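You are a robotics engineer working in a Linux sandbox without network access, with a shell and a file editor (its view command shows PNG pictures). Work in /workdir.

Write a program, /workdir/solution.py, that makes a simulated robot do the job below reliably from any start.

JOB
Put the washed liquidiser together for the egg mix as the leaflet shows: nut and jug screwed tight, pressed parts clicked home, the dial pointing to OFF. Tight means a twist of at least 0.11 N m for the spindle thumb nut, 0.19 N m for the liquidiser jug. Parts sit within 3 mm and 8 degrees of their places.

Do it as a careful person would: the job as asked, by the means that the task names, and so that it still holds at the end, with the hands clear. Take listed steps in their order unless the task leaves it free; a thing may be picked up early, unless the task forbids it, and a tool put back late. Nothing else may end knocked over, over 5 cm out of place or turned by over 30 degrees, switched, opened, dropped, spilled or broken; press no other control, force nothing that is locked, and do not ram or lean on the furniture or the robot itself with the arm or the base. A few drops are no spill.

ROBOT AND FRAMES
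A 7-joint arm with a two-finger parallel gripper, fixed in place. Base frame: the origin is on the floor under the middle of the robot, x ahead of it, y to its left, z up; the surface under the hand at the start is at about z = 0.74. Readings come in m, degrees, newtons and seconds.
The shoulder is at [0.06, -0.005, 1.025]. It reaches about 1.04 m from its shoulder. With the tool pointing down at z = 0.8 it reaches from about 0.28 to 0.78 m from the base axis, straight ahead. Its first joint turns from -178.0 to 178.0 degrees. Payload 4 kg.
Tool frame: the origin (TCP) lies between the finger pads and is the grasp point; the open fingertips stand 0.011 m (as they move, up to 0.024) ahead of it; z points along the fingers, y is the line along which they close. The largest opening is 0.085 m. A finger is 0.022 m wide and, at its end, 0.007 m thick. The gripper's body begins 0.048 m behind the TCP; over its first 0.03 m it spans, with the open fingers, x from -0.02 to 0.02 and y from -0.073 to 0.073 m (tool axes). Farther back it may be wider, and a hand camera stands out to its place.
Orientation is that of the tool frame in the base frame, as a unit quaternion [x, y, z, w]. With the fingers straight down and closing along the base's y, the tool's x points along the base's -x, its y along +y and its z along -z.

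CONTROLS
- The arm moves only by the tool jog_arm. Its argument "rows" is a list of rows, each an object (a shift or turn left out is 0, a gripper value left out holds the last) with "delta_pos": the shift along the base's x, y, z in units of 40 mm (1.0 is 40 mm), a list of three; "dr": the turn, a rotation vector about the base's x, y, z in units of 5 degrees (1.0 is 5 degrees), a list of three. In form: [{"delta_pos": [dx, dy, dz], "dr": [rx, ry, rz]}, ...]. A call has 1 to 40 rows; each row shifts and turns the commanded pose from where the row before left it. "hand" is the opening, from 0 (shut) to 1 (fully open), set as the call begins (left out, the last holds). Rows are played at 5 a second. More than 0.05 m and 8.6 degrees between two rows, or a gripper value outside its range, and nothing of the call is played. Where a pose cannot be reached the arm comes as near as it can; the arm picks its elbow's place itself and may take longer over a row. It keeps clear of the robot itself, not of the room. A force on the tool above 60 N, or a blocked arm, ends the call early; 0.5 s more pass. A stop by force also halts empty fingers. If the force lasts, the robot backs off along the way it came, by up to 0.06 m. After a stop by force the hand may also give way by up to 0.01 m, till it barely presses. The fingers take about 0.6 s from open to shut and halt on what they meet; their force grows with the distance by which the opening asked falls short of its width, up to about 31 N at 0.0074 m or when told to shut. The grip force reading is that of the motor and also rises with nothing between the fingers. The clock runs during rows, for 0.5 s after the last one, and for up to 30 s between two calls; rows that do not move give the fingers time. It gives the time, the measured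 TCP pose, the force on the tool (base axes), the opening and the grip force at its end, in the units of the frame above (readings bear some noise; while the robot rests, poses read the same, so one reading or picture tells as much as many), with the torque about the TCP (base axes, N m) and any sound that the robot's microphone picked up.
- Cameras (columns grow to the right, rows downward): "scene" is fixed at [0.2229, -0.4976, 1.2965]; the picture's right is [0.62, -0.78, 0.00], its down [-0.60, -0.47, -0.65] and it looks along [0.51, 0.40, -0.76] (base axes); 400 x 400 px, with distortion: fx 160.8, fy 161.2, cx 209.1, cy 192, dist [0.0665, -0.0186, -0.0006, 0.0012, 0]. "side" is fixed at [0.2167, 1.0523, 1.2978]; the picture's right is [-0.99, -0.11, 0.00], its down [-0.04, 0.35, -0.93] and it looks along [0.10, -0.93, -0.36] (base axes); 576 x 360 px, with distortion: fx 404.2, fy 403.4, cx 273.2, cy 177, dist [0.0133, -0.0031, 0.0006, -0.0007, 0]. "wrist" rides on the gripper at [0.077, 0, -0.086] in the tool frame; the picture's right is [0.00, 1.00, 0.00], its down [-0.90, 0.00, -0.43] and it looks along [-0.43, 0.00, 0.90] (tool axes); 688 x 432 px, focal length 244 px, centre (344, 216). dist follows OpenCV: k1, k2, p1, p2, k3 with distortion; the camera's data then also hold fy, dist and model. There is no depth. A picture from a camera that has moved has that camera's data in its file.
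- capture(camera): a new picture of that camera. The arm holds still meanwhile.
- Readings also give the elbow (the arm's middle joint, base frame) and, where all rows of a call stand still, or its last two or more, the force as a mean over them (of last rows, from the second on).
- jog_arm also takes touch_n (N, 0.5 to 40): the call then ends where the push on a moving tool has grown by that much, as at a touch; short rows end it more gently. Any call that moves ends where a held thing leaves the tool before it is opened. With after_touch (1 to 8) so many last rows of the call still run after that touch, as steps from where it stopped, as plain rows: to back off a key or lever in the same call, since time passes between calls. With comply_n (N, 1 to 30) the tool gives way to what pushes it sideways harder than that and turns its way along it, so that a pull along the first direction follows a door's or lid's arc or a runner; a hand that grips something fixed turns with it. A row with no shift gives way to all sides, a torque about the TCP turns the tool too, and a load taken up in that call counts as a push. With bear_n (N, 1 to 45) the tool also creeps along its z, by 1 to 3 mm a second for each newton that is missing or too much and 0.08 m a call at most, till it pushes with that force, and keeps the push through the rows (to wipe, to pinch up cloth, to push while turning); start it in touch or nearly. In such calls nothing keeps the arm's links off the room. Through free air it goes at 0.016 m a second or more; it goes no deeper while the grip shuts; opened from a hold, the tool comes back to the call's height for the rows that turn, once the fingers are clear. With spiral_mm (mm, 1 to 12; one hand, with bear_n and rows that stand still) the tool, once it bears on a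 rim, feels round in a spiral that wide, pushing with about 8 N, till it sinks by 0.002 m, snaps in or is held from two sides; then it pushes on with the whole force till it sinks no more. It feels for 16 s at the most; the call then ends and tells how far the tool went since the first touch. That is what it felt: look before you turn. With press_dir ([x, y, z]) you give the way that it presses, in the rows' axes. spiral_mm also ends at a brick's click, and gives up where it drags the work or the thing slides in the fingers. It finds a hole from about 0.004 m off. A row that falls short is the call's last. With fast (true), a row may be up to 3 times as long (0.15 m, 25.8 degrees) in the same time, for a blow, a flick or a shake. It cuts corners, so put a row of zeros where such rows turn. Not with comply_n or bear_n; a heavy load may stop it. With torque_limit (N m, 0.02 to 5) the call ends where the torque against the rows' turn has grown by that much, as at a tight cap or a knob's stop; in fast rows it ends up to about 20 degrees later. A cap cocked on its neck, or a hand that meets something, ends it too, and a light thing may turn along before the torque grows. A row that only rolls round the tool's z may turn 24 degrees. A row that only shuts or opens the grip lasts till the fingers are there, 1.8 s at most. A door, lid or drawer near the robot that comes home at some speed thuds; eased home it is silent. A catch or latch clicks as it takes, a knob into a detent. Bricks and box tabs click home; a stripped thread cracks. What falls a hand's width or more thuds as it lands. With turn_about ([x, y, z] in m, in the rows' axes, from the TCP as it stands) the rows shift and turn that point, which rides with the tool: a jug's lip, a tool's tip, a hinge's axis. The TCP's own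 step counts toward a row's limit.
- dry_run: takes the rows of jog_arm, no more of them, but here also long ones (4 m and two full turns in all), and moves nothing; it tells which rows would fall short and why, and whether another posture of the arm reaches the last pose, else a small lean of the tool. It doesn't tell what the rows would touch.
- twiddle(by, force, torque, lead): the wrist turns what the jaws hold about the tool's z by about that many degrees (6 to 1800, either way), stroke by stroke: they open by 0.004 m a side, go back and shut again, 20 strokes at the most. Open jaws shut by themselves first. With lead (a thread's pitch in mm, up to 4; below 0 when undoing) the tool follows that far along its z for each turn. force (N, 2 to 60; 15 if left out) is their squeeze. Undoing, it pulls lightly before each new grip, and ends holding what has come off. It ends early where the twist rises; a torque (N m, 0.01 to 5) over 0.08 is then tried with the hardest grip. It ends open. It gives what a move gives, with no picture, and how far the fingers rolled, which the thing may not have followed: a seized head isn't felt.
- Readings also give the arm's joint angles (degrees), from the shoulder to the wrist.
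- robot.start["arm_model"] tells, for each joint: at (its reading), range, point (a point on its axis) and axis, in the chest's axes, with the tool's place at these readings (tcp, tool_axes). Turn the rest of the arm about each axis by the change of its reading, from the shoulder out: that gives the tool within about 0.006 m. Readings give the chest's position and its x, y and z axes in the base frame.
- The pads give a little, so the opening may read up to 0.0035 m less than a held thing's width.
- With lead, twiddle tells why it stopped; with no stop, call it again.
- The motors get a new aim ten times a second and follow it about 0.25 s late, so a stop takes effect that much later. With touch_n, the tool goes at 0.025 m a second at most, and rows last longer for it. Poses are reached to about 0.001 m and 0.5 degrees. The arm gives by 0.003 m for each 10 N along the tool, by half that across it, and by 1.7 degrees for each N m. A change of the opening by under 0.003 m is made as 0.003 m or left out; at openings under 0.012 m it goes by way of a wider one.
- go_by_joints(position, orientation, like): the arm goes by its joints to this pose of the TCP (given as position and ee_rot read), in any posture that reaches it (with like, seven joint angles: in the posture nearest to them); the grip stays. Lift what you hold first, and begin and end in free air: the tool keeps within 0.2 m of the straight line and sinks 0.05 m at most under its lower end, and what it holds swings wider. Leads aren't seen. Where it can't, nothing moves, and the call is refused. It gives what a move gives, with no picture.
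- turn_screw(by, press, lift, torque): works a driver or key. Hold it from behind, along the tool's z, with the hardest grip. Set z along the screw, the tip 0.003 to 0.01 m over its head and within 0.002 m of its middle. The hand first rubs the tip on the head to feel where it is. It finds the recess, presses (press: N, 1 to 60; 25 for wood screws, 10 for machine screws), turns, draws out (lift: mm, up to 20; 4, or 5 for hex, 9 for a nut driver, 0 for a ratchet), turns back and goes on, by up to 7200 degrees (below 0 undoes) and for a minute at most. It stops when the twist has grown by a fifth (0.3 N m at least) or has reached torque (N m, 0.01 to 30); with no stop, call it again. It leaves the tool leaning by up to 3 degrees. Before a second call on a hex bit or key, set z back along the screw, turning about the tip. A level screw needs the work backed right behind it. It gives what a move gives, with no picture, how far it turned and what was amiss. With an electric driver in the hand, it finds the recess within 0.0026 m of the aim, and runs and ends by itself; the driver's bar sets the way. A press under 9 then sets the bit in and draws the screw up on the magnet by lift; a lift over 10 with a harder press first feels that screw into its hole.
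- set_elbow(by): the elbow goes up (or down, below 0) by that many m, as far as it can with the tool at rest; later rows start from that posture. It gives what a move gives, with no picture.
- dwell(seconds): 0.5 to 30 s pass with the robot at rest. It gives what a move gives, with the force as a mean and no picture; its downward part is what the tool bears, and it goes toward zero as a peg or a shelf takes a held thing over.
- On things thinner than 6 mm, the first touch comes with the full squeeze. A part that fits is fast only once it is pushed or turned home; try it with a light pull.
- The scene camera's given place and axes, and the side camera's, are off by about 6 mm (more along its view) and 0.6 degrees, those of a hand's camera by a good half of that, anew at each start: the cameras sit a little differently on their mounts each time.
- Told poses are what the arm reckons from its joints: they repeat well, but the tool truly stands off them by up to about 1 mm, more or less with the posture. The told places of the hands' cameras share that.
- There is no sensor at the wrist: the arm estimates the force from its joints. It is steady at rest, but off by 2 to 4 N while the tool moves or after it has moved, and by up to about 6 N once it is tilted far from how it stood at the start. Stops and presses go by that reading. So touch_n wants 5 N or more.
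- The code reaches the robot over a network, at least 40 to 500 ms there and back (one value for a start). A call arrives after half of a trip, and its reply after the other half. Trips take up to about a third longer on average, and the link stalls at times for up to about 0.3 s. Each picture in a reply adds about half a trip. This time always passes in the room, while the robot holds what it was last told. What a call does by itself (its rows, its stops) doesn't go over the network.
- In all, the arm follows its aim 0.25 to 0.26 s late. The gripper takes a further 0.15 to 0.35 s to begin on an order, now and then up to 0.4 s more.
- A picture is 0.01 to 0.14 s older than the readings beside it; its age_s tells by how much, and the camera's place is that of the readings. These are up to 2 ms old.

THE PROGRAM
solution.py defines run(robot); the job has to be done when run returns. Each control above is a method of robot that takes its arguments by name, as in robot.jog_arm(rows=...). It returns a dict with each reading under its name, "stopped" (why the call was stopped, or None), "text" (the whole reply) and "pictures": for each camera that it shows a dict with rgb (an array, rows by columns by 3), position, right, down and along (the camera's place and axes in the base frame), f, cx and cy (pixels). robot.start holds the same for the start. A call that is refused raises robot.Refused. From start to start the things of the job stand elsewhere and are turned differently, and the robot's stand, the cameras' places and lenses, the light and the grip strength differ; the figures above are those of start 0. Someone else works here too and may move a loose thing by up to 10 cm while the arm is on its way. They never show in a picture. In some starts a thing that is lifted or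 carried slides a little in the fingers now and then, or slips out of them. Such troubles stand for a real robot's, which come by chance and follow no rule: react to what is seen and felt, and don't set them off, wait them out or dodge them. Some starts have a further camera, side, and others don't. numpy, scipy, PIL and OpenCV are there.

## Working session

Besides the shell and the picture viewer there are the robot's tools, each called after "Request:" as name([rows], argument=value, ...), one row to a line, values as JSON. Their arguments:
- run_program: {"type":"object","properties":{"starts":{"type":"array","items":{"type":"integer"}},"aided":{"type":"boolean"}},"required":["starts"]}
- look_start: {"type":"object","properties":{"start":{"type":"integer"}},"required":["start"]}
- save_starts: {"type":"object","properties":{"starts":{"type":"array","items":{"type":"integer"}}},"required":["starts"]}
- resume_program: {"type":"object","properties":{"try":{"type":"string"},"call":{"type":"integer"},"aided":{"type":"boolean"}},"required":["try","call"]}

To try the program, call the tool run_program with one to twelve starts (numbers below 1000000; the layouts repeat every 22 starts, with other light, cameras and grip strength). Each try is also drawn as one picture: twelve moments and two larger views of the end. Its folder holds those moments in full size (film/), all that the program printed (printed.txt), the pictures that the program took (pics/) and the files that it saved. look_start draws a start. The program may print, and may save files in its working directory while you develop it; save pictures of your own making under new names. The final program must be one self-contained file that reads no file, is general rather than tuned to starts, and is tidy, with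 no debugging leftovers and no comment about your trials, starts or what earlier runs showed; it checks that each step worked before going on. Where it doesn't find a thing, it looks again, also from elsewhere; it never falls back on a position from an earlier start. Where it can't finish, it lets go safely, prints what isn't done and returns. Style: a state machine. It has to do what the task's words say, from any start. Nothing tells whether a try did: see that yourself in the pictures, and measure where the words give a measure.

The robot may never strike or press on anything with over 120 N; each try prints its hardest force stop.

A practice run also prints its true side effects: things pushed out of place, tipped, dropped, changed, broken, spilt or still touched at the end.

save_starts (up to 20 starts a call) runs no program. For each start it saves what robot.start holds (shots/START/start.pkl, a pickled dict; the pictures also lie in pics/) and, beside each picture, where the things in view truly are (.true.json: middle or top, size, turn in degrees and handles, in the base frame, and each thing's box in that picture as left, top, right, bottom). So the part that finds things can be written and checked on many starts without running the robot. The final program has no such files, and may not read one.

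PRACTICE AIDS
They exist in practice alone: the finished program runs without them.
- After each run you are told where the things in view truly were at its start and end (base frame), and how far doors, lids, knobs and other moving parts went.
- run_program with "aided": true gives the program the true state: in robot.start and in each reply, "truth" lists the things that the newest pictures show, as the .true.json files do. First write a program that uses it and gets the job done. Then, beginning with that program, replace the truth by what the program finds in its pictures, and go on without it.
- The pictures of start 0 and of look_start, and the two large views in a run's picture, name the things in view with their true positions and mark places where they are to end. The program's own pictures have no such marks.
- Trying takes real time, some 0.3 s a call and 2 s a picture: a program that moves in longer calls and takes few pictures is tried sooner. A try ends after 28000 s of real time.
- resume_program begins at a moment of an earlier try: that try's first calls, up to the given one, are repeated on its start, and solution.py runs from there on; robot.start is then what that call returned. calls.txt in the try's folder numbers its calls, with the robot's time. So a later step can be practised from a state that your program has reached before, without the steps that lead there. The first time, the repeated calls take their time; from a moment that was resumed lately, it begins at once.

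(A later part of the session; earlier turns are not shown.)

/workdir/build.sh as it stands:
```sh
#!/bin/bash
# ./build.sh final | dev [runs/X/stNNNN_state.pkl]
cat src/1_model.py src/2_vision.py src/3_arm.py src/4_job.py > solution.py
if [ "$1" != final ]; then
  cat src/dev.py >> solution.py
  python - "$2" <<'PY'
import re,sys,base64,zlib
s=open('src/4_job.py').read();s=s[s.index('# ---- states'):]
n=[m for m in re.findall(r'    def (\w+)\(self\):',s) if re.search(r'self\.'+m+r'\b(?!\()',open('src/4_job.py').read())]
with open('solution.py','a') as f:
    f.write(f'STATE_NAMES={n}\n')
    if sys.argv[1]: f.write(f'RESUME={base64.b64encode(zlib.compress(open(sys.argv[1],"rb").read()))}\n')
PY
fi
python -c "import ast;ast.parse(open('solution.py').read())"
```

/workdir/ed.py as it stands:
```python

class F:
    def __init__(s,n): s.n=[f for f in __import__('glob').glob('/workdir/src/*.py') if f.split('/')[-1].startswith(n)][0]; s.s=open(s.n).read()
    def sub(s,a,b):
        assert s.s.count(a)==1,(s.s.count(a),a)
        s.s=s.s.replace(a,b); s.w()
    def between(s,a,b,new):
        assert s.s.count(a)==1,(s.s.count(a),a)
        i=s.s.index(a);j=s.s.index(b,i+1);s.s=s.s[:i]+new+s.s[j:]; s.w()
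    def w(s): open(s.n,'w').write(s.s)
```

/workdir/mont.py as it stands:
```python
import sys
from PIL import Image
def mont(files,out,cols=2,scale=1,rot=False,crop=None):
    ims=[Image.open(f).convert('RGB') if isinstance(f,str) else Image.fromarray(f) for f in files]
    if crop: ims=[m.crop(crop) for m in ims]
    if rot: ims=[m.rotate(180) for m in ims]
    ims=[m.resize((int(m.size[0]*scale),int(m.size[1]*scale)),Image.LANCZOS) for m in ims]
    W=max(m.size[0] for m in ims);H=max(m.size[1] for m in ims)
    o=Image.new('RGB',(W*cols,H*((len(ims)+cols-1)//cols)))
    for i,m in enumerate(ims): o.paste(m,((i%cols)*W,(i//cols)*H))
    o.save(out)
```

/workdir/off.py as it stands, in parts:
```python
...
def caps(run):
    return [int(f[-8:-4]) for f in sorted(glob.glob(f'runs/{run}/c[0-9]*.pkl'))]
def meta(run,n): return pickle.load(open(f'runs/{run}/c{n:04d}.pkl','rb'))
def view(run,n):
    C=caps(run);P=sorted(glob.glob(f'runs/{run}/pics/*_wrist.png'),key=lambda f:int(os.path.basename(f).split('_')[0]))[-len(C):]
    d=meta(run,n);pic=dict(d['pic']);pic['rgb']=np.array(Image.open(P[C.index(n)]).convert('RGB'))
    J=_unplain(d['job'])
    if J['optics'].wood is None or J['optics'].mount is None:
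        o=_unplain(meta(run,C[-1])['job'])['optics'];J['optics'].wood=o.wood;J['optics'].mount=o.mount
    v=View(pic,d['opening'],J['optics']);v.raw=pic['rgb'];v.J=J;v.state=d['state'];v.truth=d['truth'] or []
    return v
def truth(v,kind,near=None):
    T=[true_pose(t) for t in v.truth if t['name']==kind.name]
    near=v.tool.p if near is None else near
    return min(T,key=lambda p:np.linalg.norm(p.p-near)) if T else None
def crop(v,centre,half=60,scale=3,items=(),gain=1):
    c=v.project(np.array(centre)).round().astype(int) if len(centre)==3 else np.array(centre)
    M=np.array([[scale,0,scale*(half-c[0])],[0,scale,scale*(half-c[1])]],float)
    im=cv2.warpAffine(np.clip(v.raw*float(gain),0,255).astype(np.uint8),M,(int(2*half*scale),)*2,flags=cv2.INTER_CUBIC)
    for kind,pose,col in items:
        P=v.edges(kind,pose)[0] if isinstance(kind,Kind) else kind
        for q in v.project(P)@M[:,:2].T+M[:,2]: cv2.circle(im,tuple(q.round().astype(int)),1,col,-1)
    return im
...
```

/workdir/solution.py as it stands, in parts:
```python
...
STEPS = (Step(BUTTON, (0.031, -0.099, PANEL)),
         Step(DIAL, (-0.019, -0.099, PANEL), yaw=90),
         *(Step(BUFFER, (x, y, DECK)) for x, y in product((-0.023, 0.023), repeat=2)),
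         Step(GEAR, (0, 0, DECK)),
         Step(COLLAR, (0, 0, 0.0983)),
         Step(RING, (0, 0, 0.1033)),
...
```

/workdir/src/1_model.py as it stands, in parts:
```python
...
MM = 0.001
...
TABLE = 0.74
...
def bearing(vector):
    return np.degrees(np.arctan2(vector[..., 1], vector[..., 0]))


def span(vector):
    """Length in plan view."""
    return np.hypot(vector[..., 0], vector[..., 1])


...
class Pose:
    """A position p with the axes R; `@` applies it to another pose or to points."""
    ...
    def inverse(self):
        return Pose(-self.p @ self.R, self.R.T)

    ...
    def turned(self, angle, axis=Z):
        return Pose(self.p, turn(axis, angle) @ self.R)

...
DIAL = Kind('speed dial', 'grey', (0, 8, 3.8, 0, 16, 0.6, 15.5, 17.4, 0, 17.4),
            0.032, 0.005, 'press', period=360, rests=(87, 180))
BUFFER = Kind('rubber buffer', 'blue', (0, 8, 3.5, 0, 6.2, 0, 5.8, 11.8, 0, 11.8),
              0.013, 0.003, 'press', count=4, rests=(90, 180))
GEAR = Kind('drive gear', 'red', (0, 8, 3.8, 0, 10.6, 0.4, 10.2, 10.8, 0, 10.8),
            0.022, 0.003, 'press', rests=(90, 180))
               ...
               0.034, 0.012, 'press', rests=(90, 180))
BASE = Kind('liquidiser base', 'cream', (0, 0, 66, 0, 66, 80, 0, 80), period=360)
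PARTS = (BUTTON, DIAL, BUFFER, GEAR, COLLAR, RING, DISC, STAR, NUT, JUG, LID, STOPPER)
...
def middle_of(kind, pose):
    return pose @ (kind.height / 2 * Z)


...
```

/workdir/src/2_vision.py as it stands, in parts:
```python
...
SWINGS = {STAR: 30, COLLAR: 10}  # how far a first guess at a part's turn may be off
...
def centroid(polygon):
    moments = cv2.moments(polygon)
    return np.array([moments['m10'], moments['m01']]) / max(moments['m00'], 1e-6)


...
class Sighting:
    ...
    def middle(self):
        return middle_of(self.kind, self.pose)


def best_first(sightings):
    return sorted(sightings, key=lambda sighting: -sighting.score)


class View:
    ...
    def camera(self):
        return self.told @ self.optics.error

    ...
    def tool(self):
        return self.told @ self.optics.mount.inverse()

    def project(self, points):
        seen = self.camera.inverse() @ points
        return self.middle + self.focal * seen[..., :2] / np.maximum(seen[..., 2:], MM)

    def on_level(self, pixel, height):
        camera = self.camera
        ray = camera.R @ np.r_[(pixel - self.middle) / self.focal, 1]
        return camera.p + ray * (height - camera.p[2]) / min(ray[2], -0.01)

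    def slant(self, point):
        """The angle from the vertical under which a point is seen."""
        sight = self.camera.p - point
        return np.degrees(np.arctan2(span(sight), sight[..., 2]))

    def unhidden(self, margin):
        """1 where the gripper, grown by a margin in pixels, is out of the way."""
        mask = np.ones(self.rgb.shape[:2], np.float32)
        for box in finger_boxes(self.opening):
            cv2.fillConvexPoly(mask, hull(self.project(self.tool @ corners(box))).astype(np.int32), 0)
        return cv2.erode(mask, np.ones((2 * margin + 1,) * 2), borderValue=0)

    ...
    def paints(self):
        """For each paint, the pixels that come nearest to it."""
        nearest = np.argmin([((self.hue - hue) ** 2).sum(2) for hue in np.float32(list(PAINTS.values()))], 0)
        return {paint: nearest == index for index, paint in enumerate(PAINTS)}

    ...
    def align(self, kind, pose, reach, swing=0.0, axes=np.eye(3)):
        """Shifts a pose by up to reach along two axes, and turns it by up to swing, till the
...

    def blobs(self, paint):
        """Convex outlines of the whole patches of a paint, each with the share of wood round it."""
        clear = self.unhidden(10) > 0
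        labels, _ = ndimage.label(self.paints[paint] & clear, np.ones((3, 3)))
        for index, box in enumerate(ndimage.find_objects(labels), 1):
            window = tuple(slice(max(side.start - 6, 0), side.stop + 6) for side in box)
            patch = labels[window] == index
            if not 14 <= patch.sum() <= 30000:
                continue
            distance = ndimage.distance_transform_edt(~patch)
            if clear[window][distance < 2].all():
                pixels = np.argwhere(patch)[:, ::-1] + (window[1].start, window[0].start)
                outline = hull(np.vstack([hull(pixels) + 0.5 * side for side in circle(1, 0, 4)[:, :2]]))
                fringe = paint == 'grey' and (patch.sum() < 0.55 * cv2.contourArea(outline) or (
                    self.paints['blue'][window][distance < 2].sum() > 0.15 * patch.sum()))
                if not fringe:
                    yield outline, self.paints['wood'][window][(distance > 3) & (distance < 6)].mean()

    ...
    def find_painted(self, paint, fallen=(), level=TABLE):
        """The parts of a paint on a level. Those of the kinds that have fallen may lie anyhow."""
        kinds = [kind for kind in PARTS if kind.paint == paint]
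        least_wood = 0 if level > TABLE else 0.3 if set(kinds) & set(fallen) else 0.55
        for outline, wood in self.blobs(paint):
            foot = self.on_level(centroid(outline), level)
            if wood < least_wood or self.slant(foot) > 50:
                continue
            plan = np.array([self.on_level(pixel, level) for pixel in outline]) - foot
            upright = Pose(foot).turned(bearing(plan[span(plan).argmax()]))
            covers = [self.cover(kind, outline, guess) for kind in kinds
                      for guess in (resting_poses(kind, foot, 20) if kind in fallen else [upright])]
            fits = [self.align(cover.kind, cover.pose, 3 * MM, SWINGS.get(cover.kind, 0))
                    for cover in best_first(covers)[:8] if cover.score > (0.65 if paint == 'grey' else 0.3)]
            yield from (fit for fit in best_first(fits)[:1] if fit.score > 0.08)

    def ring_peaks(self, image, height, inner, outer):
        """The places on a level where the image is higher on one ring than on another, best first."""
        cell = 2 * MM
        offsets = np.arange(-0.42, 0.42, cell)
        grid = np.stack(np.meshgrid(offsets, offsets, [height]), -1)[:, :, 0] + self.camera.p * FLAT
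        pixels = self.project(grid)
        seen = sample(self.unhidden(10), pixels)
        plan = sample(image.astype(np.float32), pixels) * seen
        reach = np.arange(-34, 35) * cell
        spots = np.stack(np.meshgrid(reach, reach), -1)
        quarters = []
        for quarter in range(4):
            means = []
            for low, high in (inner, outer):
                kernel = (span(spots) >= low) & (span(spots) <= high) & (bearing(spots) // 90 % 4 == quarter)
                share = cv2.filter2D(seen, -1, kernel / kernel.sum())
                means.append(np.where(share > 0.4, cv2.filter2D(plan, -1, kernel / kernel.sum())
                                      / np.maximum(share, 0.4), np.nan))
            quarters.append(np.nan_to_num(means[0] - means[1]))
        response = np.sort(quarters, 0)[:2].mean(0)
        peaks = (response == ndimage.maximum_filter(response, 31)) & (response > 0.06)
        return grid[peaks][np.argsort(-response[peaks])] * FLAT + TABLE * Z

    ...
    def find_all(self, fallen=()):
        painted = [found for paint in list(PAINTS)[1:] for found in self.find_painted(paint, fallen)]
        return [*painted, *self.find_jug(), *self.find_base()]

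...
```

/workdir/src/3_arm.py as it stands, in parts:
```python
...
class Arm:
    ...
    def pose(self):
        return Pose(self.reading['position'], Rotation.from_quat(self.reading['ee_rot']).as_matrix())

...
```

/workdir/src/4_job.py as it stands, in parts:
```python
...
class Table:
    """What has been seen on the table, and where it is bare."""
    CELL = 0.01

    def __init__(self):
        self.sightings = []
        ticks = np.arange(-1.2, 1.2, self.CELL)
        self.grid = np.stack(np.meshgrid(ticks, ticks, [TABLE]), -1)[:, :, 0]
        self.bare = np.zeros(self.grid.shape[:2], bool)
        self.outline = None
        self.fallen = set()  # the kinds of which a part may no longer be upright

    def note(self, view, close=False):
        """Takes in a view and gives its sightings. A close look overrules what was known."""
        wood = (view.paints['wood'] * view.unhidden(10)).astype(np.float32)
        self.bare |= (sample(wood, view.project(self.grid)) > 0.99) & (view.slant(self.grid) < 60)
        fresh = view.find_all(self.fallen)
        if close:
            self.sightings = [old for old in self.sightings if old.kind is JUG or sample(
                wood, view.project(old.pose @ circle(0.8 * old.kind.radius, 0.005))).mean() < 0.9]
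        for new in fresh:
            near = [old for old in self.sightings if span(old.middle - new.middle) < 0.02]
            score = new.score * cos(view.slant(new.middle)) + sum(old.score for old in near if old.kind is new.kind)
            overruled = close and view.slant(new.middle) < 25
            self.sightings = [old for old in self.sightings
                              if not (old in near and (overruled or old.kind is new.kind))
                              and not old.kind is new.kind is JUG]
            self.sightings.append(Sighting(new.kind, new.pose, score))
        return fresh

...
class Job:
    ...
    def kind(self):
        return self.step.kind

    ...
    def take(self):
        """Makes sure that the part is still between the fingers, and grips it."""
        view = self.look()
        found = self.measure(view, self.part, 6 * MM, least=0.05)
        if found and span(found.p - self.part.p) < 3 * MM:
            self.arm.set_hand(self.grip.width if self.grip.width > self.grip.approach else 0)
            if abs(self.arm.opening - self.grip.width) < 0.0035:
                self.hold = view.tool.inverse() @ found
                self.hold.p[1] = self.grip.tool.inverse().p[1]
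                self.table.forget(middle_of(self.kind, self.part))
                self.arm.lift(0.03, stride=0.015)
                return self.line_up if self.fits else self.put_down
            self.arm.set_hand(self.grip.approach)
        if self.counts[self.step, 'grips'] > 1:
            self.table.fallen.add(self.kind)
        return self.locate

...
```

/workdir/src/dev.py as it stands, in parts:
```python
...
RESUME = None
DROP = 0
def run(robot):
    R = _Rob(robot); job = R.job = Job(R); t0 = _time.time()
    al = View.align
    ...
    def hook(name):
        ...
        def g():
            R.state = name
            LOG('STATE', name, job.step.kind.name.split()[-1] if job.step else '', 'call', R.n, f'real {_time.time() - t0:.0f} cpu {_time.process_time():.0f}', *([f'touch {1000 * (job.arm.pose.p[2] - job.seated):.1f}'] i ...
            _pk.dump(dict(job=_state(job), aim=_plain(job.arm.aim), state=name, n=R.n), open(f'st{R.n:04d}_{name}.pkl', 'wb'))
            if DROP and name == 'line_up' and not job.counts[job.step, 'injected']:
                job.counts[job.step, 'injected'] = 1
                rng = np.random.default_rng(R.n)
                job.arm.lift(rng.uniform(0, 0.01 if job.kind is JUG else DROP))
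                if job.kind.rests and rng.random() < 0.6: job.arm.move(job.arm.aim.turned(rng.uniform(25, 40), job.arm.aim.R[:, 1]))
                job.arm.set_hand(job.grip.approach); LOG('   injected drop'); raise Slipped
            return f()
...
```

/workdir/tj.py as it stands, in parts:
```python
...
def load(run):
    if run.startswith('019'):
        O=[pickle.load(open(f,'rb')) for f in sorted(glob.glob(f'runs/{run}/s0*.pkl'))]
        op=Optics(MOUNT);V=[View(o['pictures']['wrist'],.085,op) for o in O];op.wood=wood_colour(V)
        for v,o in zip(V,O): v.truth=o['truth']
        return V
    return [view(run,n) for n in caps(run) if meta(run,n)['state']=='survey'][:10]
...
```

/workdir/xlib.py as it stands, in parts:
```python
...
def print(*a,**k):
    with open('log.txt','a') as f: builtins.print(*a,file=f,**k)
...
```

```bash
cd /workdir && awk '/call 325 /,/call 350 /' runs/026_start5/log.txt | grep -v '^   fit' | cut -c1-230 | head -22; grep '^   fit 34[0-4]' runs/026_start5/log.txt | head -3; cat > t.py <<'E'
from off import *
def tr(run,lo,hi,name):
    last=None
    for n in caps(run):
        if lo<=n<=hi:
            d=meta(run,n);T=[(t['centre'],t['tilt'],t['yaw']) for t in d['truth'] or [] if t['name']==name]
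            if T!=last: print(run,n,d['state'],T)
            last=T
tr('026_start5',312,345,'rubber buffer')
tr('026_start6',110,160,'speed dial')
tr('026_start7',228,260,'speed dial')
tr('026_start8',630,680,'drive gear')
E
python t.py; grep -A1 -B3 injected runs/026_start8/log.txt | tail -5 | cut -c1-250
```

```text
STATE inspect buffer call 325 real 699 cpu 132
     . 326 jog {} t 760.3 [0.321, 0.3045, 0.9396] F [1.9, -0.3, -0.9] w 0.0853 0.1 j [49, 19, -1, 104, 0, 57, 0]
     . 327 go_ {} t 763.0 [0.3088, 0.313, 0.9397] F [0.7, 0.8, -1.1] w 0.0853 0.0 j [50, 19, -2, 104, 1, 57, 38]
     . 328 jog {} t 763.9 [0.3215, 0.3296, 0.94] F [-0.3, -1.0, -0.3] w 0.0853 0.1 j [50, 22, -2, 100, 1, 58, 38]
     . 329 jog {'touch_n': 12} t 770.7 [0.3215, 0.3295, 0.787] F [-1.1, 1.4, 1.3] w 0.0853 0.1 j [51, 37, -1, 111, 1, 32, 38]
     . 331 jog {} t 772.8 [0.32, 0.3281, 0.9402] F [0.1, 0.4, -1.3] w 0.0853 0.1 j [49, 21, -3, 101, 1, 58, 37]
     . 332 go_ {} t 777.9 [0.3466, 0.3046, 0.9398] F [-0.1, 0.7, -2.3] w 0.0853 0.1 j [46, 21, 0, 101, 0, 58, -46]
     . 333 jog {} t 778.7 [0.3465, 0.3048, 0.9397] F [0.1, 0.4, -2.5] w 0.0853 0.0 j [47, 21, 0, 101, 0, 58, -46]
     . 334 jog {'touch_n': 12} t 785.5 [0.3468, 0.3043, 0.7867] F [-0.3, 0.9, 0.9] w 0.0853 0.0 j [46, 36, 0, 112, 0, 32, -46]
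STATE approach buffer call 335 real 719 cpu 134
     . 336 jog {'hand': np.float64(0.358)} t 793.5 [0.3468, 0.3043, 0.7869] F [-0.3, 1.0, 1.0] w 0.0304 0.1 j [46, 36, 0, 112, 0, 32, -46]
     . 337 jog {} t 795.4 [0.3437, 0.3009, 0.9408] F [0.4, 0.9, -0.9] w 0.0304 0.2 j [46, 20, 0, 102, 0, 57, -46]
     . 338 go_ {} t 798.3 [0.3295, 0.3142, 0.9402] F [1.8, 0.3, -1.0] w 0.0304 0.1 j [47, 21, -3, 102, 1, 58, -6]
     . 339 jog {} t 800.0 [0.329, 0.3142, 0.9408] F [2.0, 1.0, 1.0] w 0.0304 0.0 j [48, 46, -1, 68, -1, 102, -3]
     . 340 jog {'touch_n': 12} t 806.6 [0.3291, 0.3138, 0.7909] F [1.6, 0.5, 3.4] w 0.0304 0.2 j [47, 57, -1, 74, -1, 84, -3]
     . 341 jog {'touch_n': 7} t 808.4 [0.3292, 0.3142, 0.7676] F [1.3, 0.8, 2.3] w 0.0304 0.1 j [47, 60, -1, 74, -1, 81, -3]
STATE take buffer call 341 real 733 cpu 138
STATE locate buffer call 342 real 734 cpu 138
     . 343 jog {} t 811.2 [0.3295, 0.3144, 0.9389] F [1.5, 0.6, 1.6] w 0.0304 0.1 j [47, 46, -2, 68, -1, 101, -4]
     . 344 jog {'hand': 1.0} t 813.9 [0.3295, 0.314, 0.9398] F [1.2, 0.0, 1.5] w 0.0848 0.0 j [47, 46, -2, 67, -1, 102, -4]
     . 345 jog {} t 815.9 [0.3202, 0.3033, 0.9405] F [1.2, 0.4, 0.0] w 0.0848 0.1 j [48, 19, -2, 104, 1, 57, -5]
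     . 346 go_ {} t 817.0 [0.3194, 0.3048, 0.94] F [0.2, -1.1, 0.2] w 0.0848 0.0 j [49, 19, 0, 104, 0, 57, 0]
   fit 342 buffer 0.31 shift [-3.6 -0.3] err [-5.1  0.  11.8] yaw 0.0 tilt 180
026_start5 320 locate [([0.322, 0.306, 0.746], 180, 103.0)]
026_start6 118 locate [([0.567, -0.133, 0.749], 0, 80.0)]
026_start7 236 locate [([0.14, -0.521, 0.755], 152, 0.0)]
026_start8 632 take [([0.431, 0.376, 0.746], 0, -38.0)]
026_start8 645 locate [([0.489, 0.435, 0.746], 0, -54.0)]
026_start8 650 locate []
026_start8 657 survey [([0.489, 0.435, 0.746], 0, -54.0)]
026_start8 663 survey []
     . 635 jog {} t 1523.7 [0.4284, 0.3765, 0.8527] F [-0.6, -1.6, -1.2] w 0.0215 27.9 j [45, 40, -1, 85, 0, 54, -3]
     . 636 jog {} t 1525.1 [0.4283, 0.3764, 0.8529] F [1.0, 1.5, -2.6] w 0.0215 27.3 j [48, 30, 3, 117, 3, 6, -7]
     . 637 jog {'hand': 0.435} t 1526.5 [0.4283, 0.3763, 0.853] F [2.5, 1.3, -3.1] w 0.037 0.0 j [48, 30, 3, 117, 3, 6, -7]
   injected drop
STATE lost gear call 637 real 1324 cpu 256
```

```bash
cd /workdir && cat > t.py <<'E'
from off import *
ims=[]
v=view('026_start5',342);p=v.J['part'];ims.append(crop(v,middle_of(BUFFER,p),37,3,[(BUFFER,p,(255,255,0))]))
print(p.p,p.tilt,v.optics.error.p)
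for run,ns,k in (('026_start6',(118,149,154,159),DIAL),('026_start7',(236,),DIAL),('026_start8',(645,),GEAR)):
  for n in ns:
    v=view(run,n);t=truth(v,k);ims.append(crop(v,t.p,55,2))
    print(run,n,v.state,[(s.kind.name,round(float(s.score),2),round(s.pose.tilt),int(1000*span(s.middle-t.p))) for s in v.find_painted(k.paint,[k]) if span(s.middle-t.p)<.05])
mont(ims,'v/a.png',4)
E
python t.py
```

```text
[0.321 0.305 0.752] 180.0 [-0.003 -0.003  0.004]
026_start6 118 locate []
026_start6 149 locate []
026_start6 154 inspect []
026_start6 159 inspect []
026_start7 236 locate []
026_start8 645 locate []
```

View /workdir/v/a.png

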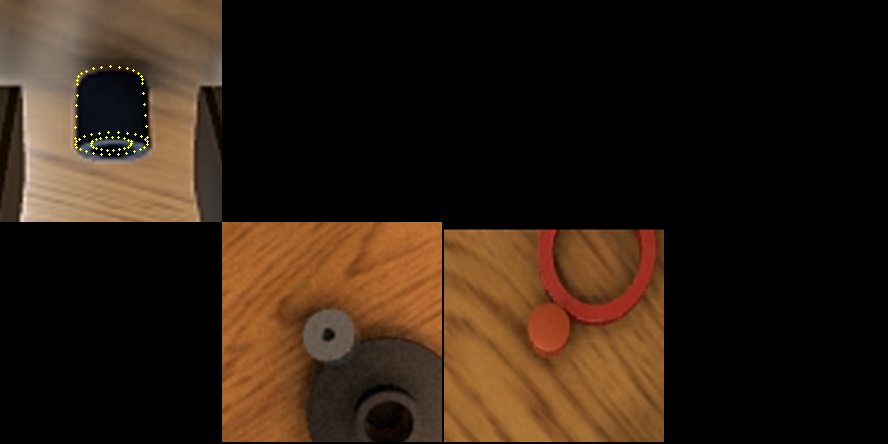

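```bash
cd /workdir && cat > t.py <<'E'
from off import *
run='026_start6';ims=[]
print(len(caps(run)),len(glob.glob(f'runs/{run}/pics/*_wrist.png')))
for n in (118,149,154):
    v=view(run,n);t=truth(v,DIAL);print(t.p,v.project(t.p),v.raw.mean(),v.camera.p,[x for x in v.truth if x['name']=='speed dial'])
    ims.append(cv2.resize(v.raw,None,fx=.5,fy=.5,interpolation=cv2.INTER_AREA))
mont(ims,'v/a.png',3)
E
python t.py | cut -c1-400
```

```text
67 68
[ 0.567 -0.133  0.74 ] [392.56  -75.458] 71.92621527777777 [ 0.448 -0.068  1.025] [{'name': 'speed dial', 'centre': [0.567, -0.133, 0.749], 'size': [0.032, 0.032, 0.018], 'yaw': 80.0, 'tilt': 0, 'foot_top_z': [0.74, 0.758]}]
[ 0.567 -0.133  0.74 ] [  7.518 610.757] 77.41672498564456 [ 0.318 -0.758  1.049] [{'name': 'speed dial', 'centre': [0.567, -0.133, 0.749], 'size': [0.032, 0.032, 0.018], 'yaw': 80.0, 'tilt': 0, 'foot_top_z': [0.74, 0.758]}]
[ 0.567 -0.133  0.74 ] [165476.245  42249.892] 80.62550356194373 [ 0.26  -0.843  0.856] [{'name': 'speed dial', 'centre': [0.567, -0.133, 0.749], 'size': [0.032, 0.032, 0.018], 'yaw': 80.0, 'tilt': 0, 'foot_top_z': [0.74, 0.758]}]
```

View /workdir/v/a.png

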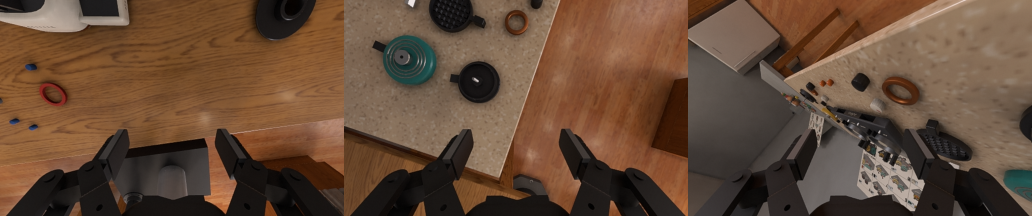

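```bash
cd /workdir && cat > t.py <<'E'
from off import *
import json
own={k.name for k in PARTS}
R=[]
for s in range(40):
    T={}
    for f in glob.glob(f'shots/{s}/**/*.true.json',recursive=True):
        d=json.load(open(f));d=d if isinstance(d,list) else d.get('things',d)
        for t in d: T[t['name'],tuple(t.get('centre') or t.get('top'))]=t
    if not T: continue
    b=[np.array(c) for (n,c) in T if n=='liquidiser base'][0]
    o=[span(np.array(c)-b) for n,c in T if n in own];f=[(round(float(span(np.array(c)-b)),2),n) for n,c in T if n not in own and n not in('liquidiser base','leaflet')]
    R.append((s,round(float(max(o)),2),min(f,default=None)))
print(R[:22])
E
python t.py; grep -h '^STATE' runs/026_start6/log.txt | sed -n 18,24p; cat > t2.py <<'E'
from off import *
run='026_start6';ims=[]
for n in caps(run):
    if 118<n<149:
        v=view(run,n);t=Pose((0.567,-0.133,.74));px=v.project(t.p)
        if 0<px[0]<688 and 0<px[1]<300: ims.append(crop(v,t.p,37,3));print(n,v.state,v.slant(t.p))
mont(ims,'v/a.png',4)
E
python t2.py
```

```text
[(0, 0.49, None), (1, 0.39, None), (2, 0.6, None), (3, 0.68, None), (4, 0.5, None), (5, 0.63, None), (6, 0.5, None), (7, 0.5, None), (8, 0.48, None), (9, 0.5, None), (10, 0.48, None), (11, 0.49, None), (12, 0.56, None), (13, 0.5, None), (14, 0.41, None), (15, 0.43, None), (16, 0.53, None), (17, 0.51, None), (18, 0.43, None), (19, 0.53, None), (20, 0.37, None), (21, 0.46, None)]
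STATE release button call 89 real 192 cpu 40 touch -0.2
STATE check button call 91 real 195 cpu 40
STATE choose button call 93 real 197 cpu 40
STATE locate dial call 93 real 197 cpu 40
STATE approach dial call 98 real 210 cpu 45
STATE take dial call 104 real 227 cpu 48
STATE line_up dial call 107 real 231 cpu 48
121 survey 42.87691098968203
123 survey 23.665292254766786
125 survey 12.612951594637519
127 survey 34.73870710084626
```

View /workdir/v/a.png

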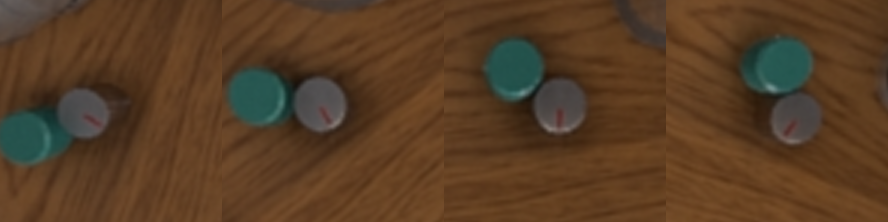

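```bash
cd /workdir && python - <<'E'
from ed import *
f=F('2')
f.sub('''    def blobs(self, paint):
        """Convex outlines of the whole patches of a paint, each with the share of wood round it."""
        clear = self.unhidden(10) > 0
        labels, _ = ndimage.label(self.paints[paint] & clear, np.ones((3, 3)))
''','''    def blobs(self, paint, neck):
        """Convex outlines of the whole patches of a paint, each with the share of wood round it.
        Patches are parted where they are narrower than a neck, in pixels."""
        clear = self.unhidden(10) > 0
        mask = cv2.morphologyEx(np.uint8(self.paints[paint]), cv2.MORPH_OPEN,
                                cv2.getStructuringElement(cv2.MORPH_ELLIPSE, (neck, neck)))
        labels, _ = ndimage.label(mask & clear, np.ones((3, 3)))
''')
f.sub('''        least_wood = 0 if level > TABLE else 0.3 if set(kinds) & set(fallen) else 0.55
        for outline, wood in self.blobs(paint):
''','''        astray = set(kinds) & set(fallen)
        least_wood = 0 if level > TABLE else 0.3 if astray else 0.55
        for outline, wood in [blob for neck in ((1, 5, 11) if astray else (1,)) for blob in self.blobs(paint, neck)]:
''')
f.sub('''    def unhidden(self, margin):''','''    def apart(self, first, second):
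        """How far two poses lie apart across the line of sight."""
        sight = first.p - self.camera.p
        return np.linalg.norm(np.cross(second.p - first.p, sight)) / np.linalg.norm(sight)

    def unhidden(self, margin):''')
f=F('4')
f.sub('''        fresh = view.find_all(self.fallen)
''','''        fresh = [new for new in view.find_all(self.fallen) if new.kind not in self.fallen
                 or cv2.pointPolygonTest(self.outline, new.middle[:2], True) > -self.ROLLING]
''')
f.sub('''    CELL = 0.01
''','''    CELL = 0.01
    ROLLING = 0.2  # how far from the other parts a fallen one is looked for
''')
f.sub('''        if found and span(found.p - self.part.p) < 3 * MM:''','''        if found and view.apart(found, self.part) < 2.5 * MM:''')
f.sub('''self.hold = view.tool.inverse() @ found
''','''self.hold = view.tool.inverse() @ (found if self.fits else self.part)
''')
E
cat > t2.py <<'E'
from off import *
for run,ns,k,p in (('026_start6',(121,123,125,127),DIAL,(0.567,-0.133,.74)),('026_start7',(236,),DIAL,(.14,-.521,.74)),('026_start8',(645,657),GEAR,(.489,.435,.74))):
  for n in ns:
    v=view(run,n);t0=time.time();F=list(v.find_painted(k.paint,[k]))
    print(run,n,v.state,round(time.time()-t0,1),[(s.kind.name.split()[-1],round(float(s.score),2),round(s.pose.tilt),int(1000*span(s.middle-p))) for s in F])
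E
python t2.py; python ev.py 025_start9 025_start11 025_start4 025_start21 | cut -c1-200 | head -60
```

```text
026_start6 121 survey 0.7 [('lid', 0.21, 0, 172), ('lid', 0.21, 0, 172), ('dial', 0.1, 87, 7), ('lid', 0.21, 0, 172), ('dial', 0.1, 87, 8)]
026_start6 123 survey 0.8 [('lid', 0.23, 0, 173), ('lid', 0.23, 0, 173), ('dial', 0.24, 0, 1), ('lid', 0.23, 0, 173), ('dial', 0.24, 0, 1)]
026_start6 125 survey 1.3 [('collar', 0.16, 0, 473), ('lid', 0.24, 0, 173), ('disc', 0.15, 0, 592), ('nut', 0.17, 0, 534), ('collar', 0.16, 0, 473), ('dial', 0.27, 0, 1), ('lid', 0.24, 0, 173), ('disc', 0.15, 0, 592), ('nut', 0.17, 0, 534), ('collar', 0.16, 0, 473), ('dial', 0.27, 0, 1), ('lid', 0.24, 0, 173), ('disc', 0.15, 0, 592)]
026_start6 127 survey 0.9 [('collar', 0.19, 0, 471), ('dial', 0.16, 180, 587), ('nut', 0.18, 0, 533), ('collar', 0.19, 0, 471), ('dial', 0.16, 180, 587), ('nut', 0.18, 0, 533), ('dial', 0.1, 87, 2), ('collar', 0.18, 0, 471), ('dial', 0.16, 180, 588), ('nut', 0.18, 0, 533), ('dial', 0.1, 87, 2)]
026_start7 236 locate 0.2 [('nut', 0.21, 0, 352), ('nut', 0.21, 0, 352), ('nut', 0.21, 0, 352)]
026_start8 645 locate 0.1 []
026_start8 657 survey 0.1 []
button  locate    4 score 0.24..0.29 neg 0.04 x -0.2±0.7 y -0.1±0.7  
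button  take      4 score 0.17..0.24 neg 0.04 x 0.2±0.6 y 0.3±0.4  
button  line_up   4 score 0.06..0.11 neg 0.08 x 0.0±0.2 y -0.5±1.1  base 0.10
button  check     4 score 0.16..0.22 neg 0.09 x 0.1±0.8 y -0.6±0.5  
dial    locate    5 score 0.33..0.40 neg 0.03 x 0.1±0.9 y -0.0±0.9 yaw -0.1..0.9 
dial    take      5 score 0.20..0.25 neg 0.03 x -0.1±0.5 y 0.0±0.2 yaw -0.3..0.4 
dial    line_up   4 score 0.10..0.18 neg 0.06 x 0.2±0.4 y -0.2±0.9 yaw -0.7..0.2 base 0.11
dial    check     4 score 0.27..0.32 neg 0.04 x 0.5±0.4 y -0.1±0.8 yaw -0.4..0.2 
buffer  locate   16 score 0.24..0.36 neg 0.05 x 0.0±1.0 y -0.1±1.2  
buffer  take     16 score 0.23..0.32 neg 0.05 x 0.1±0.3 y 0.3±0.8  
buffer  line_up  16 score 0.06..0.12 neg 0.10 x -0.9±0.7 y -0.1±0.5  base 0.24
buffer  check    16 score 0.17..0.24 neg 0.10 x -0.4±1.0 y 0.0±0.5  
gear    locate    4 score 0.15..0.19 neg 0.04 x -0.2±0.9 y -0.3±1.1  
gear    take      4 score 0.13..0.23 neg 0.03 x 0.5±0.4 y -0.1±0.9  
gear    line_up   4 score 0.09..0.11 neg 0.10 x -0.7±0.6 y -0.2±0.3  base 0.30
gear    check     4 score 0.22..0.28 neg 0.10 x -0.3±0.9 y -0.2±0.3  
collar  locate    6 score 0.17..0.20 neg 0.02 x 0.5±1.2 y -0.2±0.6 yaw -0.8..0.4 
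collar  take      6 score 0.17..0.21 neg 0.01 x -0.6±0.6 y -0.0±0.3 yaw -1.1..1.0 
collar  line_up   4 score 0.15..0.17 neg 0.01 x 0.2±0.4 y -0.0±0.5 yaw -1.1..-0.1 base 0.22
collar  check     4 score 0.18..0.23 neg 0.01 x 0.2±0.9 y 0.2±0.2 yaw -1.0..1.6 
ring    locate    4 score 0.22..0.27 neg 0.01 x 0.1±1.0 y -0.4±1.1  
ring    take      4 score 0.13..0.15 neg 0.02 x -0.1±0.2 y 0.1±0.7  
ring    line_up   4 score 0.15..0.16 neg 0.02 x -0.3±0.5 y 0.0±0.5  base 0.32
ring    check     4 score 0.23..0.28 neg 0.01 x 0.2±1.0 y 0.4±1.0  
disc    locate    5 score 0.17..0.23 neg 0.02 x 0.3±0.6 y -0.0±0.4  
disc    take      5 score 0.21..0.26 neg 0.02 x -0.2±0.2 y -0.1±0.3  
disc    line_up   4 score 0.10..0.15 neg 0.08 x 0.2±0.4 y 0.2±0.3  base 0.33
disc    check     4 score 0.11..0.19 neg 0.07 x 0.3±0.5 y 0.0±0.9  
star    locate    4 score 0.23..0.29 neg 0.07 x 0.3±0.8 y -0.3±0.5 yaw -0.4..0.0 
star    take      4 score 0.18..0.23 neg 0.04 x -0.2±0.2 y -0.0±0.1 yaw -0.6..0.4 
star    line_up   4 score 0.11..0.14 neg 0.04 x -0.0±0.6 y 0.3±0.1 yaw -2.9..0.0 base 0.33
star    check     4 score 0.14..0.17 neg 0.03 x -0.1±0.8 y -0.0±0.6 yaw -0.9..0.2 
nut     locate    4 score 0.27..0.28 neg 0.02 x -0.1±0.7 y 0.0±0.6  
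nut     take      4 score 0.17..0.22 neg 0.02 x 0.3±0.3 y 0.3±0.2  
nut     line_up   4 score 0.07..0.09 neg 0.13 x 0.1±0.6 y 0.5±0.4  base 0.23
nut     check     4 score 0.23..0.26 neg 0.10 x -0.4±0.9 y -0.0±0.4  
stopper locate    7 score 0.30..0.33 neg 0.03 x -0.2±1.1 y -0.1±1.3  
lid     locate    9 score 0.21..0.26 neg 0.02 x 0.2±0.7 y -0.2±1.1  
lid     take      5 score 0.16..0.21 neg 0.01 x -0.1±0.6 y 0.2±0.3  
jug     locate    4 score 0.19..0.23 neg 0.01 x 1.0±0.5 y -0.0±0.7  
jug     take      4 score 0.11..0.14 neg 0.02 x -0.4±0.6 y 0.2±0.2  
jug     line_up   3 score 0.09..0.11 neg 0.04 x -0.1±0.1 y 0.4±0.3  base 0.25
jug     check     3 score 0.15..0.17 neg 0.03 x -0.7±0.8 y 0.3±0.8  
lid     line_up   3 score 0.19..0.21 neg 0.01 x 0.2±0.2 y 0.3±0.3  base 0.19
lid     check     3 score 0.20..0.28 neg 0.01 x 0.4±0.7 y -0.2±0.4  
stopper take      3 score 0.24..0.26 neg 0.02 x 0.2±0.8 y 0.5±0.4  
stopper line_up   3 score 0.12..0.16 neg 0.08 x -0.6±0.4 y 0.3±0.5  base 0.20
stopper check     3 score 0.24..0.30 neg 0.07 x -0.4±1.0 y -0.1±0.2  
```

```bash
cd /workdir && python - <<'E'
from ed import *
f=F('2')
f.between('''        kinds = [kind for kind in PARTS if kind.paint == paint]''','''    def ring_peaks''','''        kinds = [kind for kind in PARTS if kind.paint == paint]
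        astray = set(kinds) & set(fallen)
        least_wood = 0 if level > TABLE else 0.3 if astray else 0.55
        fits = []
        for neck in (1, 5, 11) if astray else (1,):
            for outline, wood in self.blobs(paint, neck):
                foot = self.on_level(centroid(outline), level)
                if wood < least_wood or self.slant(foot) > 52:
                    continue
                plan = np.array([self.on_level(pixel, level) for pixel in outline]) - foot
                upright = Pose(foot).turned(bearing(plan[span(plan).argmax()]))
                covers = [self.cover(kind, outline, guess) for kind in kinds
                          for guess in (resting_poses(kind, foot, 20) if kind in fallen else [upright])]
                fits += [self.align(cover.kind, cover.pose, 3 * MM, SWINGS.get(cover.kind, 0))
                         for cover in best_first(covers)[:8]
                         if cover.score > (0.65 if paint == 'grey' else 0.3)]
        fits = best_first(fit for fit in fits if fit.score > 0.08)
        return [fit for rank, fit in enumerate(fits)
                if all(span(fit.middle - better.middle) > 0.01 for better in fits[:rank])]

''')
E
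grep -n "def ring_peaks" src/2_vision.py; cat ed.py; python t2.py; cat > t.py <<'E'
from off import *
for n in (645,657,659):
    v=view('026_start8',n);p=np.array((.489,.435,.75));print(v.project(p),v.slant(p),[[(centroid(o).round(),round(w,2)) for o,w in v.blobs('red',k)] for k in (1,5,11)])
E
python t.py
```

```text
200:    def ring_peaks(self, image, height, inner, outer):

class F:
    def __init__(s,n): s.n=[f for f in __import__('glob').glob('/workdir/src/*.py') if f.split('/')[-1].startswith(n)][0]; s.s=open(s.n).read()
    def sub(s,a,b):
        assert s.s.count(a)==1,(s.s.count(a),a)
        s.s=s.s.replace(a,b); s.w()
    def between(s,a,b,new):
        assert s.s.count(a)==1,(s.s.count(a),a)
        i=s.s.index(a);j=s.s.index(b,i+1);s.s=s.s[:i]+new+s.s[j:]; s.w()
    def w(s): open(s.n,'w').write(s.s)
026_start6 121 survey 0.7 [('lid', 0.21, 0, 172), ('dial', 0.1, 87, 8)]
026_start6 123 survey 0.7 [('dial', 0.24, 0, 1), ('lid', 0.23, 0, 173)]
026_start6 125 survey 1.4 [('dial', 0.27, 0, 1), ('lid', 0.24, 0, 173), ('nut', 0.17, 0, 534), ('collar', 0.16, 0, 473), ('disc', 0.15, 0, 592), ('dial', 0.1, 87, 575)]
026_start6 127 survey 1.0 [('collar', 0.19, 0, 471), ('nut', 0.18, 0, 533), ('dial', 0.16, 180, 587), ('dial', 0.1, 87, 2)]
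026_start7 236 locate 0.2 [('nut', 0.21, 0, 352)]
026_start8 645 locate 0.1 []
026_start8 657 survey 0.0 []
[346.084  47.208] 16.552426955565775 [[(array([639., 144.]), np.float64(0.49))], [], [(array([355.,  44.]), np.float64(0.87))]]
[ 42.739 349.362] 56.023243601651345 [[], [], []]
[101.575 209.315] 45.14881816134851 [[(array([ 98., 195.]), np.float64(1.0))], [(array([ 98., 195.]), np.float64(1.0))], [(array([102., 209.]), np.float64(0.8))]]
```

```bash
cd /workdir && sed -i 's/(1, 5, 11) if astray/(1, 5, 9, 15) if astray/' src/2_vision.py && python t2.py | tail -2; python - <<'E'
s=open('src/dev.py').read()
s=s.replace("if DROP and name == 'line_up' and","if DROP and name == 'line_up' and STEPS.index(job.step) >= DROP_FROM and").replace("DROP = 0\n","DROP = 0\nDROP_FROM = 0\n")
open('src/dev.py','w').write(s)
E
./build.sh dev && echo "DROP=0.02;DROP_FROM=6" >> solution.py
```

```text
026_start8 645 locate 0.1 [('gear', 0.19, 0, 3)]
026_start8 657 survey 0.0 []
```

Request:
run_program(starts=[12,13,16,17], aided=true)

```text
start 12: the program ran to its end; ended at 1949 s after 773 calls; force stops 0; side effects: none; picture: runs/027_start12/film.png
truly, at the start (base frame, m): liquidiser base middle [0.498, -0.079, 0.798], turned -90.0 degrees; jug collar middle [0.673, 0.093, 0.765], turned 103.0 degrees; seal ring middle [0.308, 0.305, 0.744], turned 24.0 degrees; frothing disc middle [0.381, 0.202, 0.746], turned 130.0 degrees; egg beater star middle [0.617, 0.27, 0.746], turned -75.0 degrees; drive gear middle [0.49, 0.133, 0.746], turned -25.0 degrees; rubber buffer middle [0.453, 0.041, 0.746], turned -89.0 degrees; rubber buffer middle [0.625, 0.397, 0.746], turned 85.0 degrees; rubber buffer middle [0.555, 0.477, 0.746], turned -178.0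 degrees; spindle thumb nut middle [0.703, -0.089, 0.748], turned 129.0 degrees; liquidiser jug middle [0.805, -0.195, 0.806], turned 177.0 degrees; jug lid middle [0.655, -0.368, 0.754], turned -118.0 degrees; filler stopper middle [0.637, -0.117, 0.752], turned -34.0 degrees; speed dial middle [0.538, -0.445, 0.749], turned 11.0 degrees; pulse button middle [0.659, -0.263, 0.747], turned -38.0 degrees
truly, at the end (base frame, m): liquidiser base middle [0.498, -0.079, 0.798], turned -90.0 degrees; jug collar middle [0.529, -0.078, 0.863], turned 90.0 degrees; seal ring middle [0.53, -0.078, 0.847], turned -34.0 degrees; frothing disc middle [0.53, -0.078, 0.857], turned 100.0 degrees; egg beater star middle [0.584, 0.272, 0.758], turned -60.0 degrees; rubber buffer middle [0.552, -0.055, 0.832], turned 41.0 degrees; spindle thumb nut middle [0.703, -0.089, 0.748], turned 129.0 degrees; liquidiser jug middle [0.805, -0.195, 0.806], turned 177.0 degrees; jug lid middle [0.655, -0.368, 0.754], turned -118.0 degrees; filler stopper middle [0.637, -0.117, 0.752], turned -34.0 degrees; speed dial middle [0.43, -0.06, 0.793], turned -89.0 degrees; pulse button middle [0.43, -0.11, 0.792], turned -33.0 degrees; leaflet middle [0.876, 0.16, 0.873], turned -89.0 degrees
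Stopped: the egg beater star was not found. Not fitted: egg beater star, spindle thumb nut, liquidiser jug, jug lid, filler stopper.

start 13: the program ran to its end; ended at 2589 s after 941 calls; force stops 0; side effects: none; picture: runs/027_start13/film.png
truly, at the start (base frame, m): liquidiser base middle [0.371, -0.532, 0.798], turned 176.0 degrees; jug collar middle [0.61, -0.349, 0.765], turned -83.0 degrees; seal ring middle [0.541, -0.231, 0.744], turned 30.0 degrees; frothing disc middle [0.427, -0.212, 0.746], turned 128.0 degrees; egg beater star middle [0.646, -0.114, 0.746], turned 46.0 degrees; drive gear middle [0.741, -0.253, 0.746], turned -154.0 degrees; rubber buffer middle [0.552, -0.443, 0.746], turned -33.0 degrees; rubber buffer middle [0.505, -0.103, 0.746], turned 82.0 degrees; spindle thumb nut middle [0.697, -0.164, 0.748], turned 145.0 degrees; liquidiser jug middle [0.192, -0.772, 0.806], turned 73.0 degrees; jug lid middle [0.073, -0.449, 0.754], turned -75.0 degrees; filler stopper middle [0.064, -0.832, 0.752], turned -39.0 degrees; speed dial middle [0.304, -0.329, 0.749], turned 15.0 degrees; pulse button middle [0.195, -0.469, 0.747], turned -99.0 degrees
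truly, at the end (base frame, m): liquidiser base middle [0.371, -0.533, 0.798], turned 176.0 degrees; jug collar middle [0.371, -0.564, 0.863], turned 177.0 degrees; seal ring middle [0.372, -0.564, 0.847], turned -74.0 degrees; frothing disc middle [0.372, -0.564, 0.857], turned 97.0 degrees; egg beater star middle [0.371, -0.564, 0.87], turned -4.0 degrees; drive gear middle [0.369, -0.563, 0.831], turned 7.0 degrees; spindle thumb nut middle [0.371, -0.564, 0.885], turned -137.0 degrees; liquidiser jug middle [0.153, -0.471, 0.776], turned 35.0 degrees; jug lid middle [0.063, -0.445, 0.754], turned -72.0 degrees; filler stopper middle [0.071, -0.591, 0.752], turned -71.0 degrees; speed dial middle [0.395, -0.466, 0.793], turned 176.0 degrees; pulse button middle [0.345, -0.463, 0.792], turned -83.0 degrees; leaflet middle [0.734, -0.602, 0.873], turned -137.0 degrees
Stopped: the liquidiser jug was not found. Not fitted: liquidiser jug, jug lid, filler stopper.

start 16: the program ran to its end; ended at 2616 s after 970 calls; force stops 0; side effects: jb stopper is still touched; picture: runs/027_start16/film.png
truly, at the start (base frame, m): liquidiser base middle [0.648, -0.046, 0.798], turned -88.0 degrees; jug collar middle [0.343, 0.153, 0.765], turned 82.0 degrees; seal ring middle [0.637, 0.298, 0.744], turned 137.0 degrees; frothing disc middle [0.707, 0.456, 0.746], turned -82.0 degrees; egg beater star middle [0.594, 0.477, 0.746], turned 18.0 degrees; drive gear middle [0.746, 0.178, 0.746], turned 70.0 degrees; rubber buffer middle [0.451, 0.167, 0.746], turned -41.0 degrees; rubber buffer middle [0.481, 0.321, 0.746], turned -70.0 degrees; rubber buffer middle [0.547, 0.396, 0.746], turned 64.0 degrees; rubber buffer middle [0.573, 0.232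, 0.746], turned 81.0 degrees; spindle thumb nut middle [0.555, 0.327, 0.748], turned -39.0 degrees; liquidiser jug middle [0.659, -0.216, 0.806], turned -58.0 degrees; jug lid middle [0.356, -0.325, 0.754], turned 36.0 degrees; filler stopper middle [0.454, -0.148, 0.752], turned 29.0 degrees; speed dial middle [0.597, 0.114, 0.749], turned 123.0 degrees; pulse button middle [0.518, 0.068, 0.747], turned 124.0 degrees
truly, at the end (base frame, m): liquidiser base middle [0.648, -0.046, 0.798], turned -88.0 degrees; jug collar middle [0.679, -0.045, 0.863], turned 92.0 degrees; seal ring middle [0.679, -0.046, 0.847], turned 53.0 degrees; frothing disc middle [0.68, -0.046, 0.857], turned -134.0 degrees; egg beater star middle [0.68, -0.046, 0.87], turned -31.0 degrees; drive gear middle [0.679, -0.045, 0.831], turned 8.0 degrees; rubber buffer middle [0.701, -0.021, 0.832], turned 111.0 degrees; spindle thumb nut middle [0.679, -0.045, 0.885], turned -19.0 degrees; liquidiser jug middle [0.68, -0.063, 0.918], turned -88.0 degrees; jug lid middle [0.679, -0.045, 0.99], turned 75.0 degrees; filler stopper middle [0.482, -0.221, 0.963], turned 134.0 degrees; speed dial middle [0.579, -0.03, 0.793], turned -88.0 degrees; pulse button middle [0.581, -0.08, 0.792], turned 107.0 degrees
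Stopped: the arm could not move (a pose is out of reach). Not fitted: filler stopper.

start 17: the program ran to its end; ended at 3494 s after 1152 calls; force stops 0; side effects: none; picture: runs/027_start17/film.png
truly, at the start (base frame, m): liquidiser base middle [0.428, -0.494, 0.798], turned 47.0 degrees; jug collar middle [0.595, -0.442, 0.765], turned -70.0 degrees; seal ring middle [0.613, -0.02, 0.744], turned -151.0 degrees; frothing disc middle [0.791, -0.31, 0.746], turned -50.0 degrees; egg beater star middle [0.529, -0.19, 0.746], turned -158.0 degrees; drive gear middle [0.661, -0.313, 0.746], turned -47.0 degrees; rubber buffer middle [0.367, -0.369, 0.746], turned 180.0 degrees; rubber buffer middle [0.467, -0.344, 0.746], turned -49.0 degrees; rubber buffer middle [0.721, -0.072, 0.746], turned 47.0 degrees; rubber buffer middle [0.496, -0.362, 0.746], turned 179.0 degrees; spindle thumb nut middle [0.728, -0.403, 0.748], turned 52.0 degrees; liquidiser jug middle [0.268, -0.62, 0.806], turned 28.0 degrees; jug lid middle [0.138, -0.461, 0.754], turned 64.0 degrees; filler stopper middle [0.172, -0.57, 0.752], turned -58.0 degrees; speed dial middle [0.39, -0.27, 0.749], turned -122.0 degrees; pulse button middle [0.276, -0.357, 0.747], turned 123.0 degrees
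truly, at the end (base frame, m): liquidiser base middle [0.428, -0.494, 0.798], turned 47.0 degrees; jug collar middle [0.404, -0.473, 0.863], turned -134.0 degrees; seal ring middle [0.405, -0.474, 0.847], turned 152.0 degrees; frothing disc middle [0.405, -0.473, 0.857], turned -79.0 degrees; egg beater star middle [0.405, -0.473, 0.87], turned 165.0 degrees; drive gear middle [0.405, -0.473, 0.831], turned -165.0 degrees; rubber buffer middle [0.406, -0.505, 0.832], turned -42.0 degrees; rubber buffer middle [0.372, -0.474, 0.832], turned 161.0 degrees; rubber buffer middle [0.404, -0.44, 0.832], turned -73.0 degrees; spindle thumb nut middle [0.404, -0.473, 0.885], turned 63.0 degrees; liquidiser jug middle [0.416, -0.459, 0.918], turned 51.0 degrees; jug lid middle [0.404, -0.473, 0.99], turned 88.0 degrees; filler stopper middle [0.29, -0.549, 0.757], turned -130.0 degrees; speed dial middle [0.464, -0.555, 0.793], turned 47.0 degrees; pulse button middle [0.498, -0.518, 0.792], turned 134.0 degrees
Stopped: the filler stopper could not be fitted. Not fitted: filler stopper.
```

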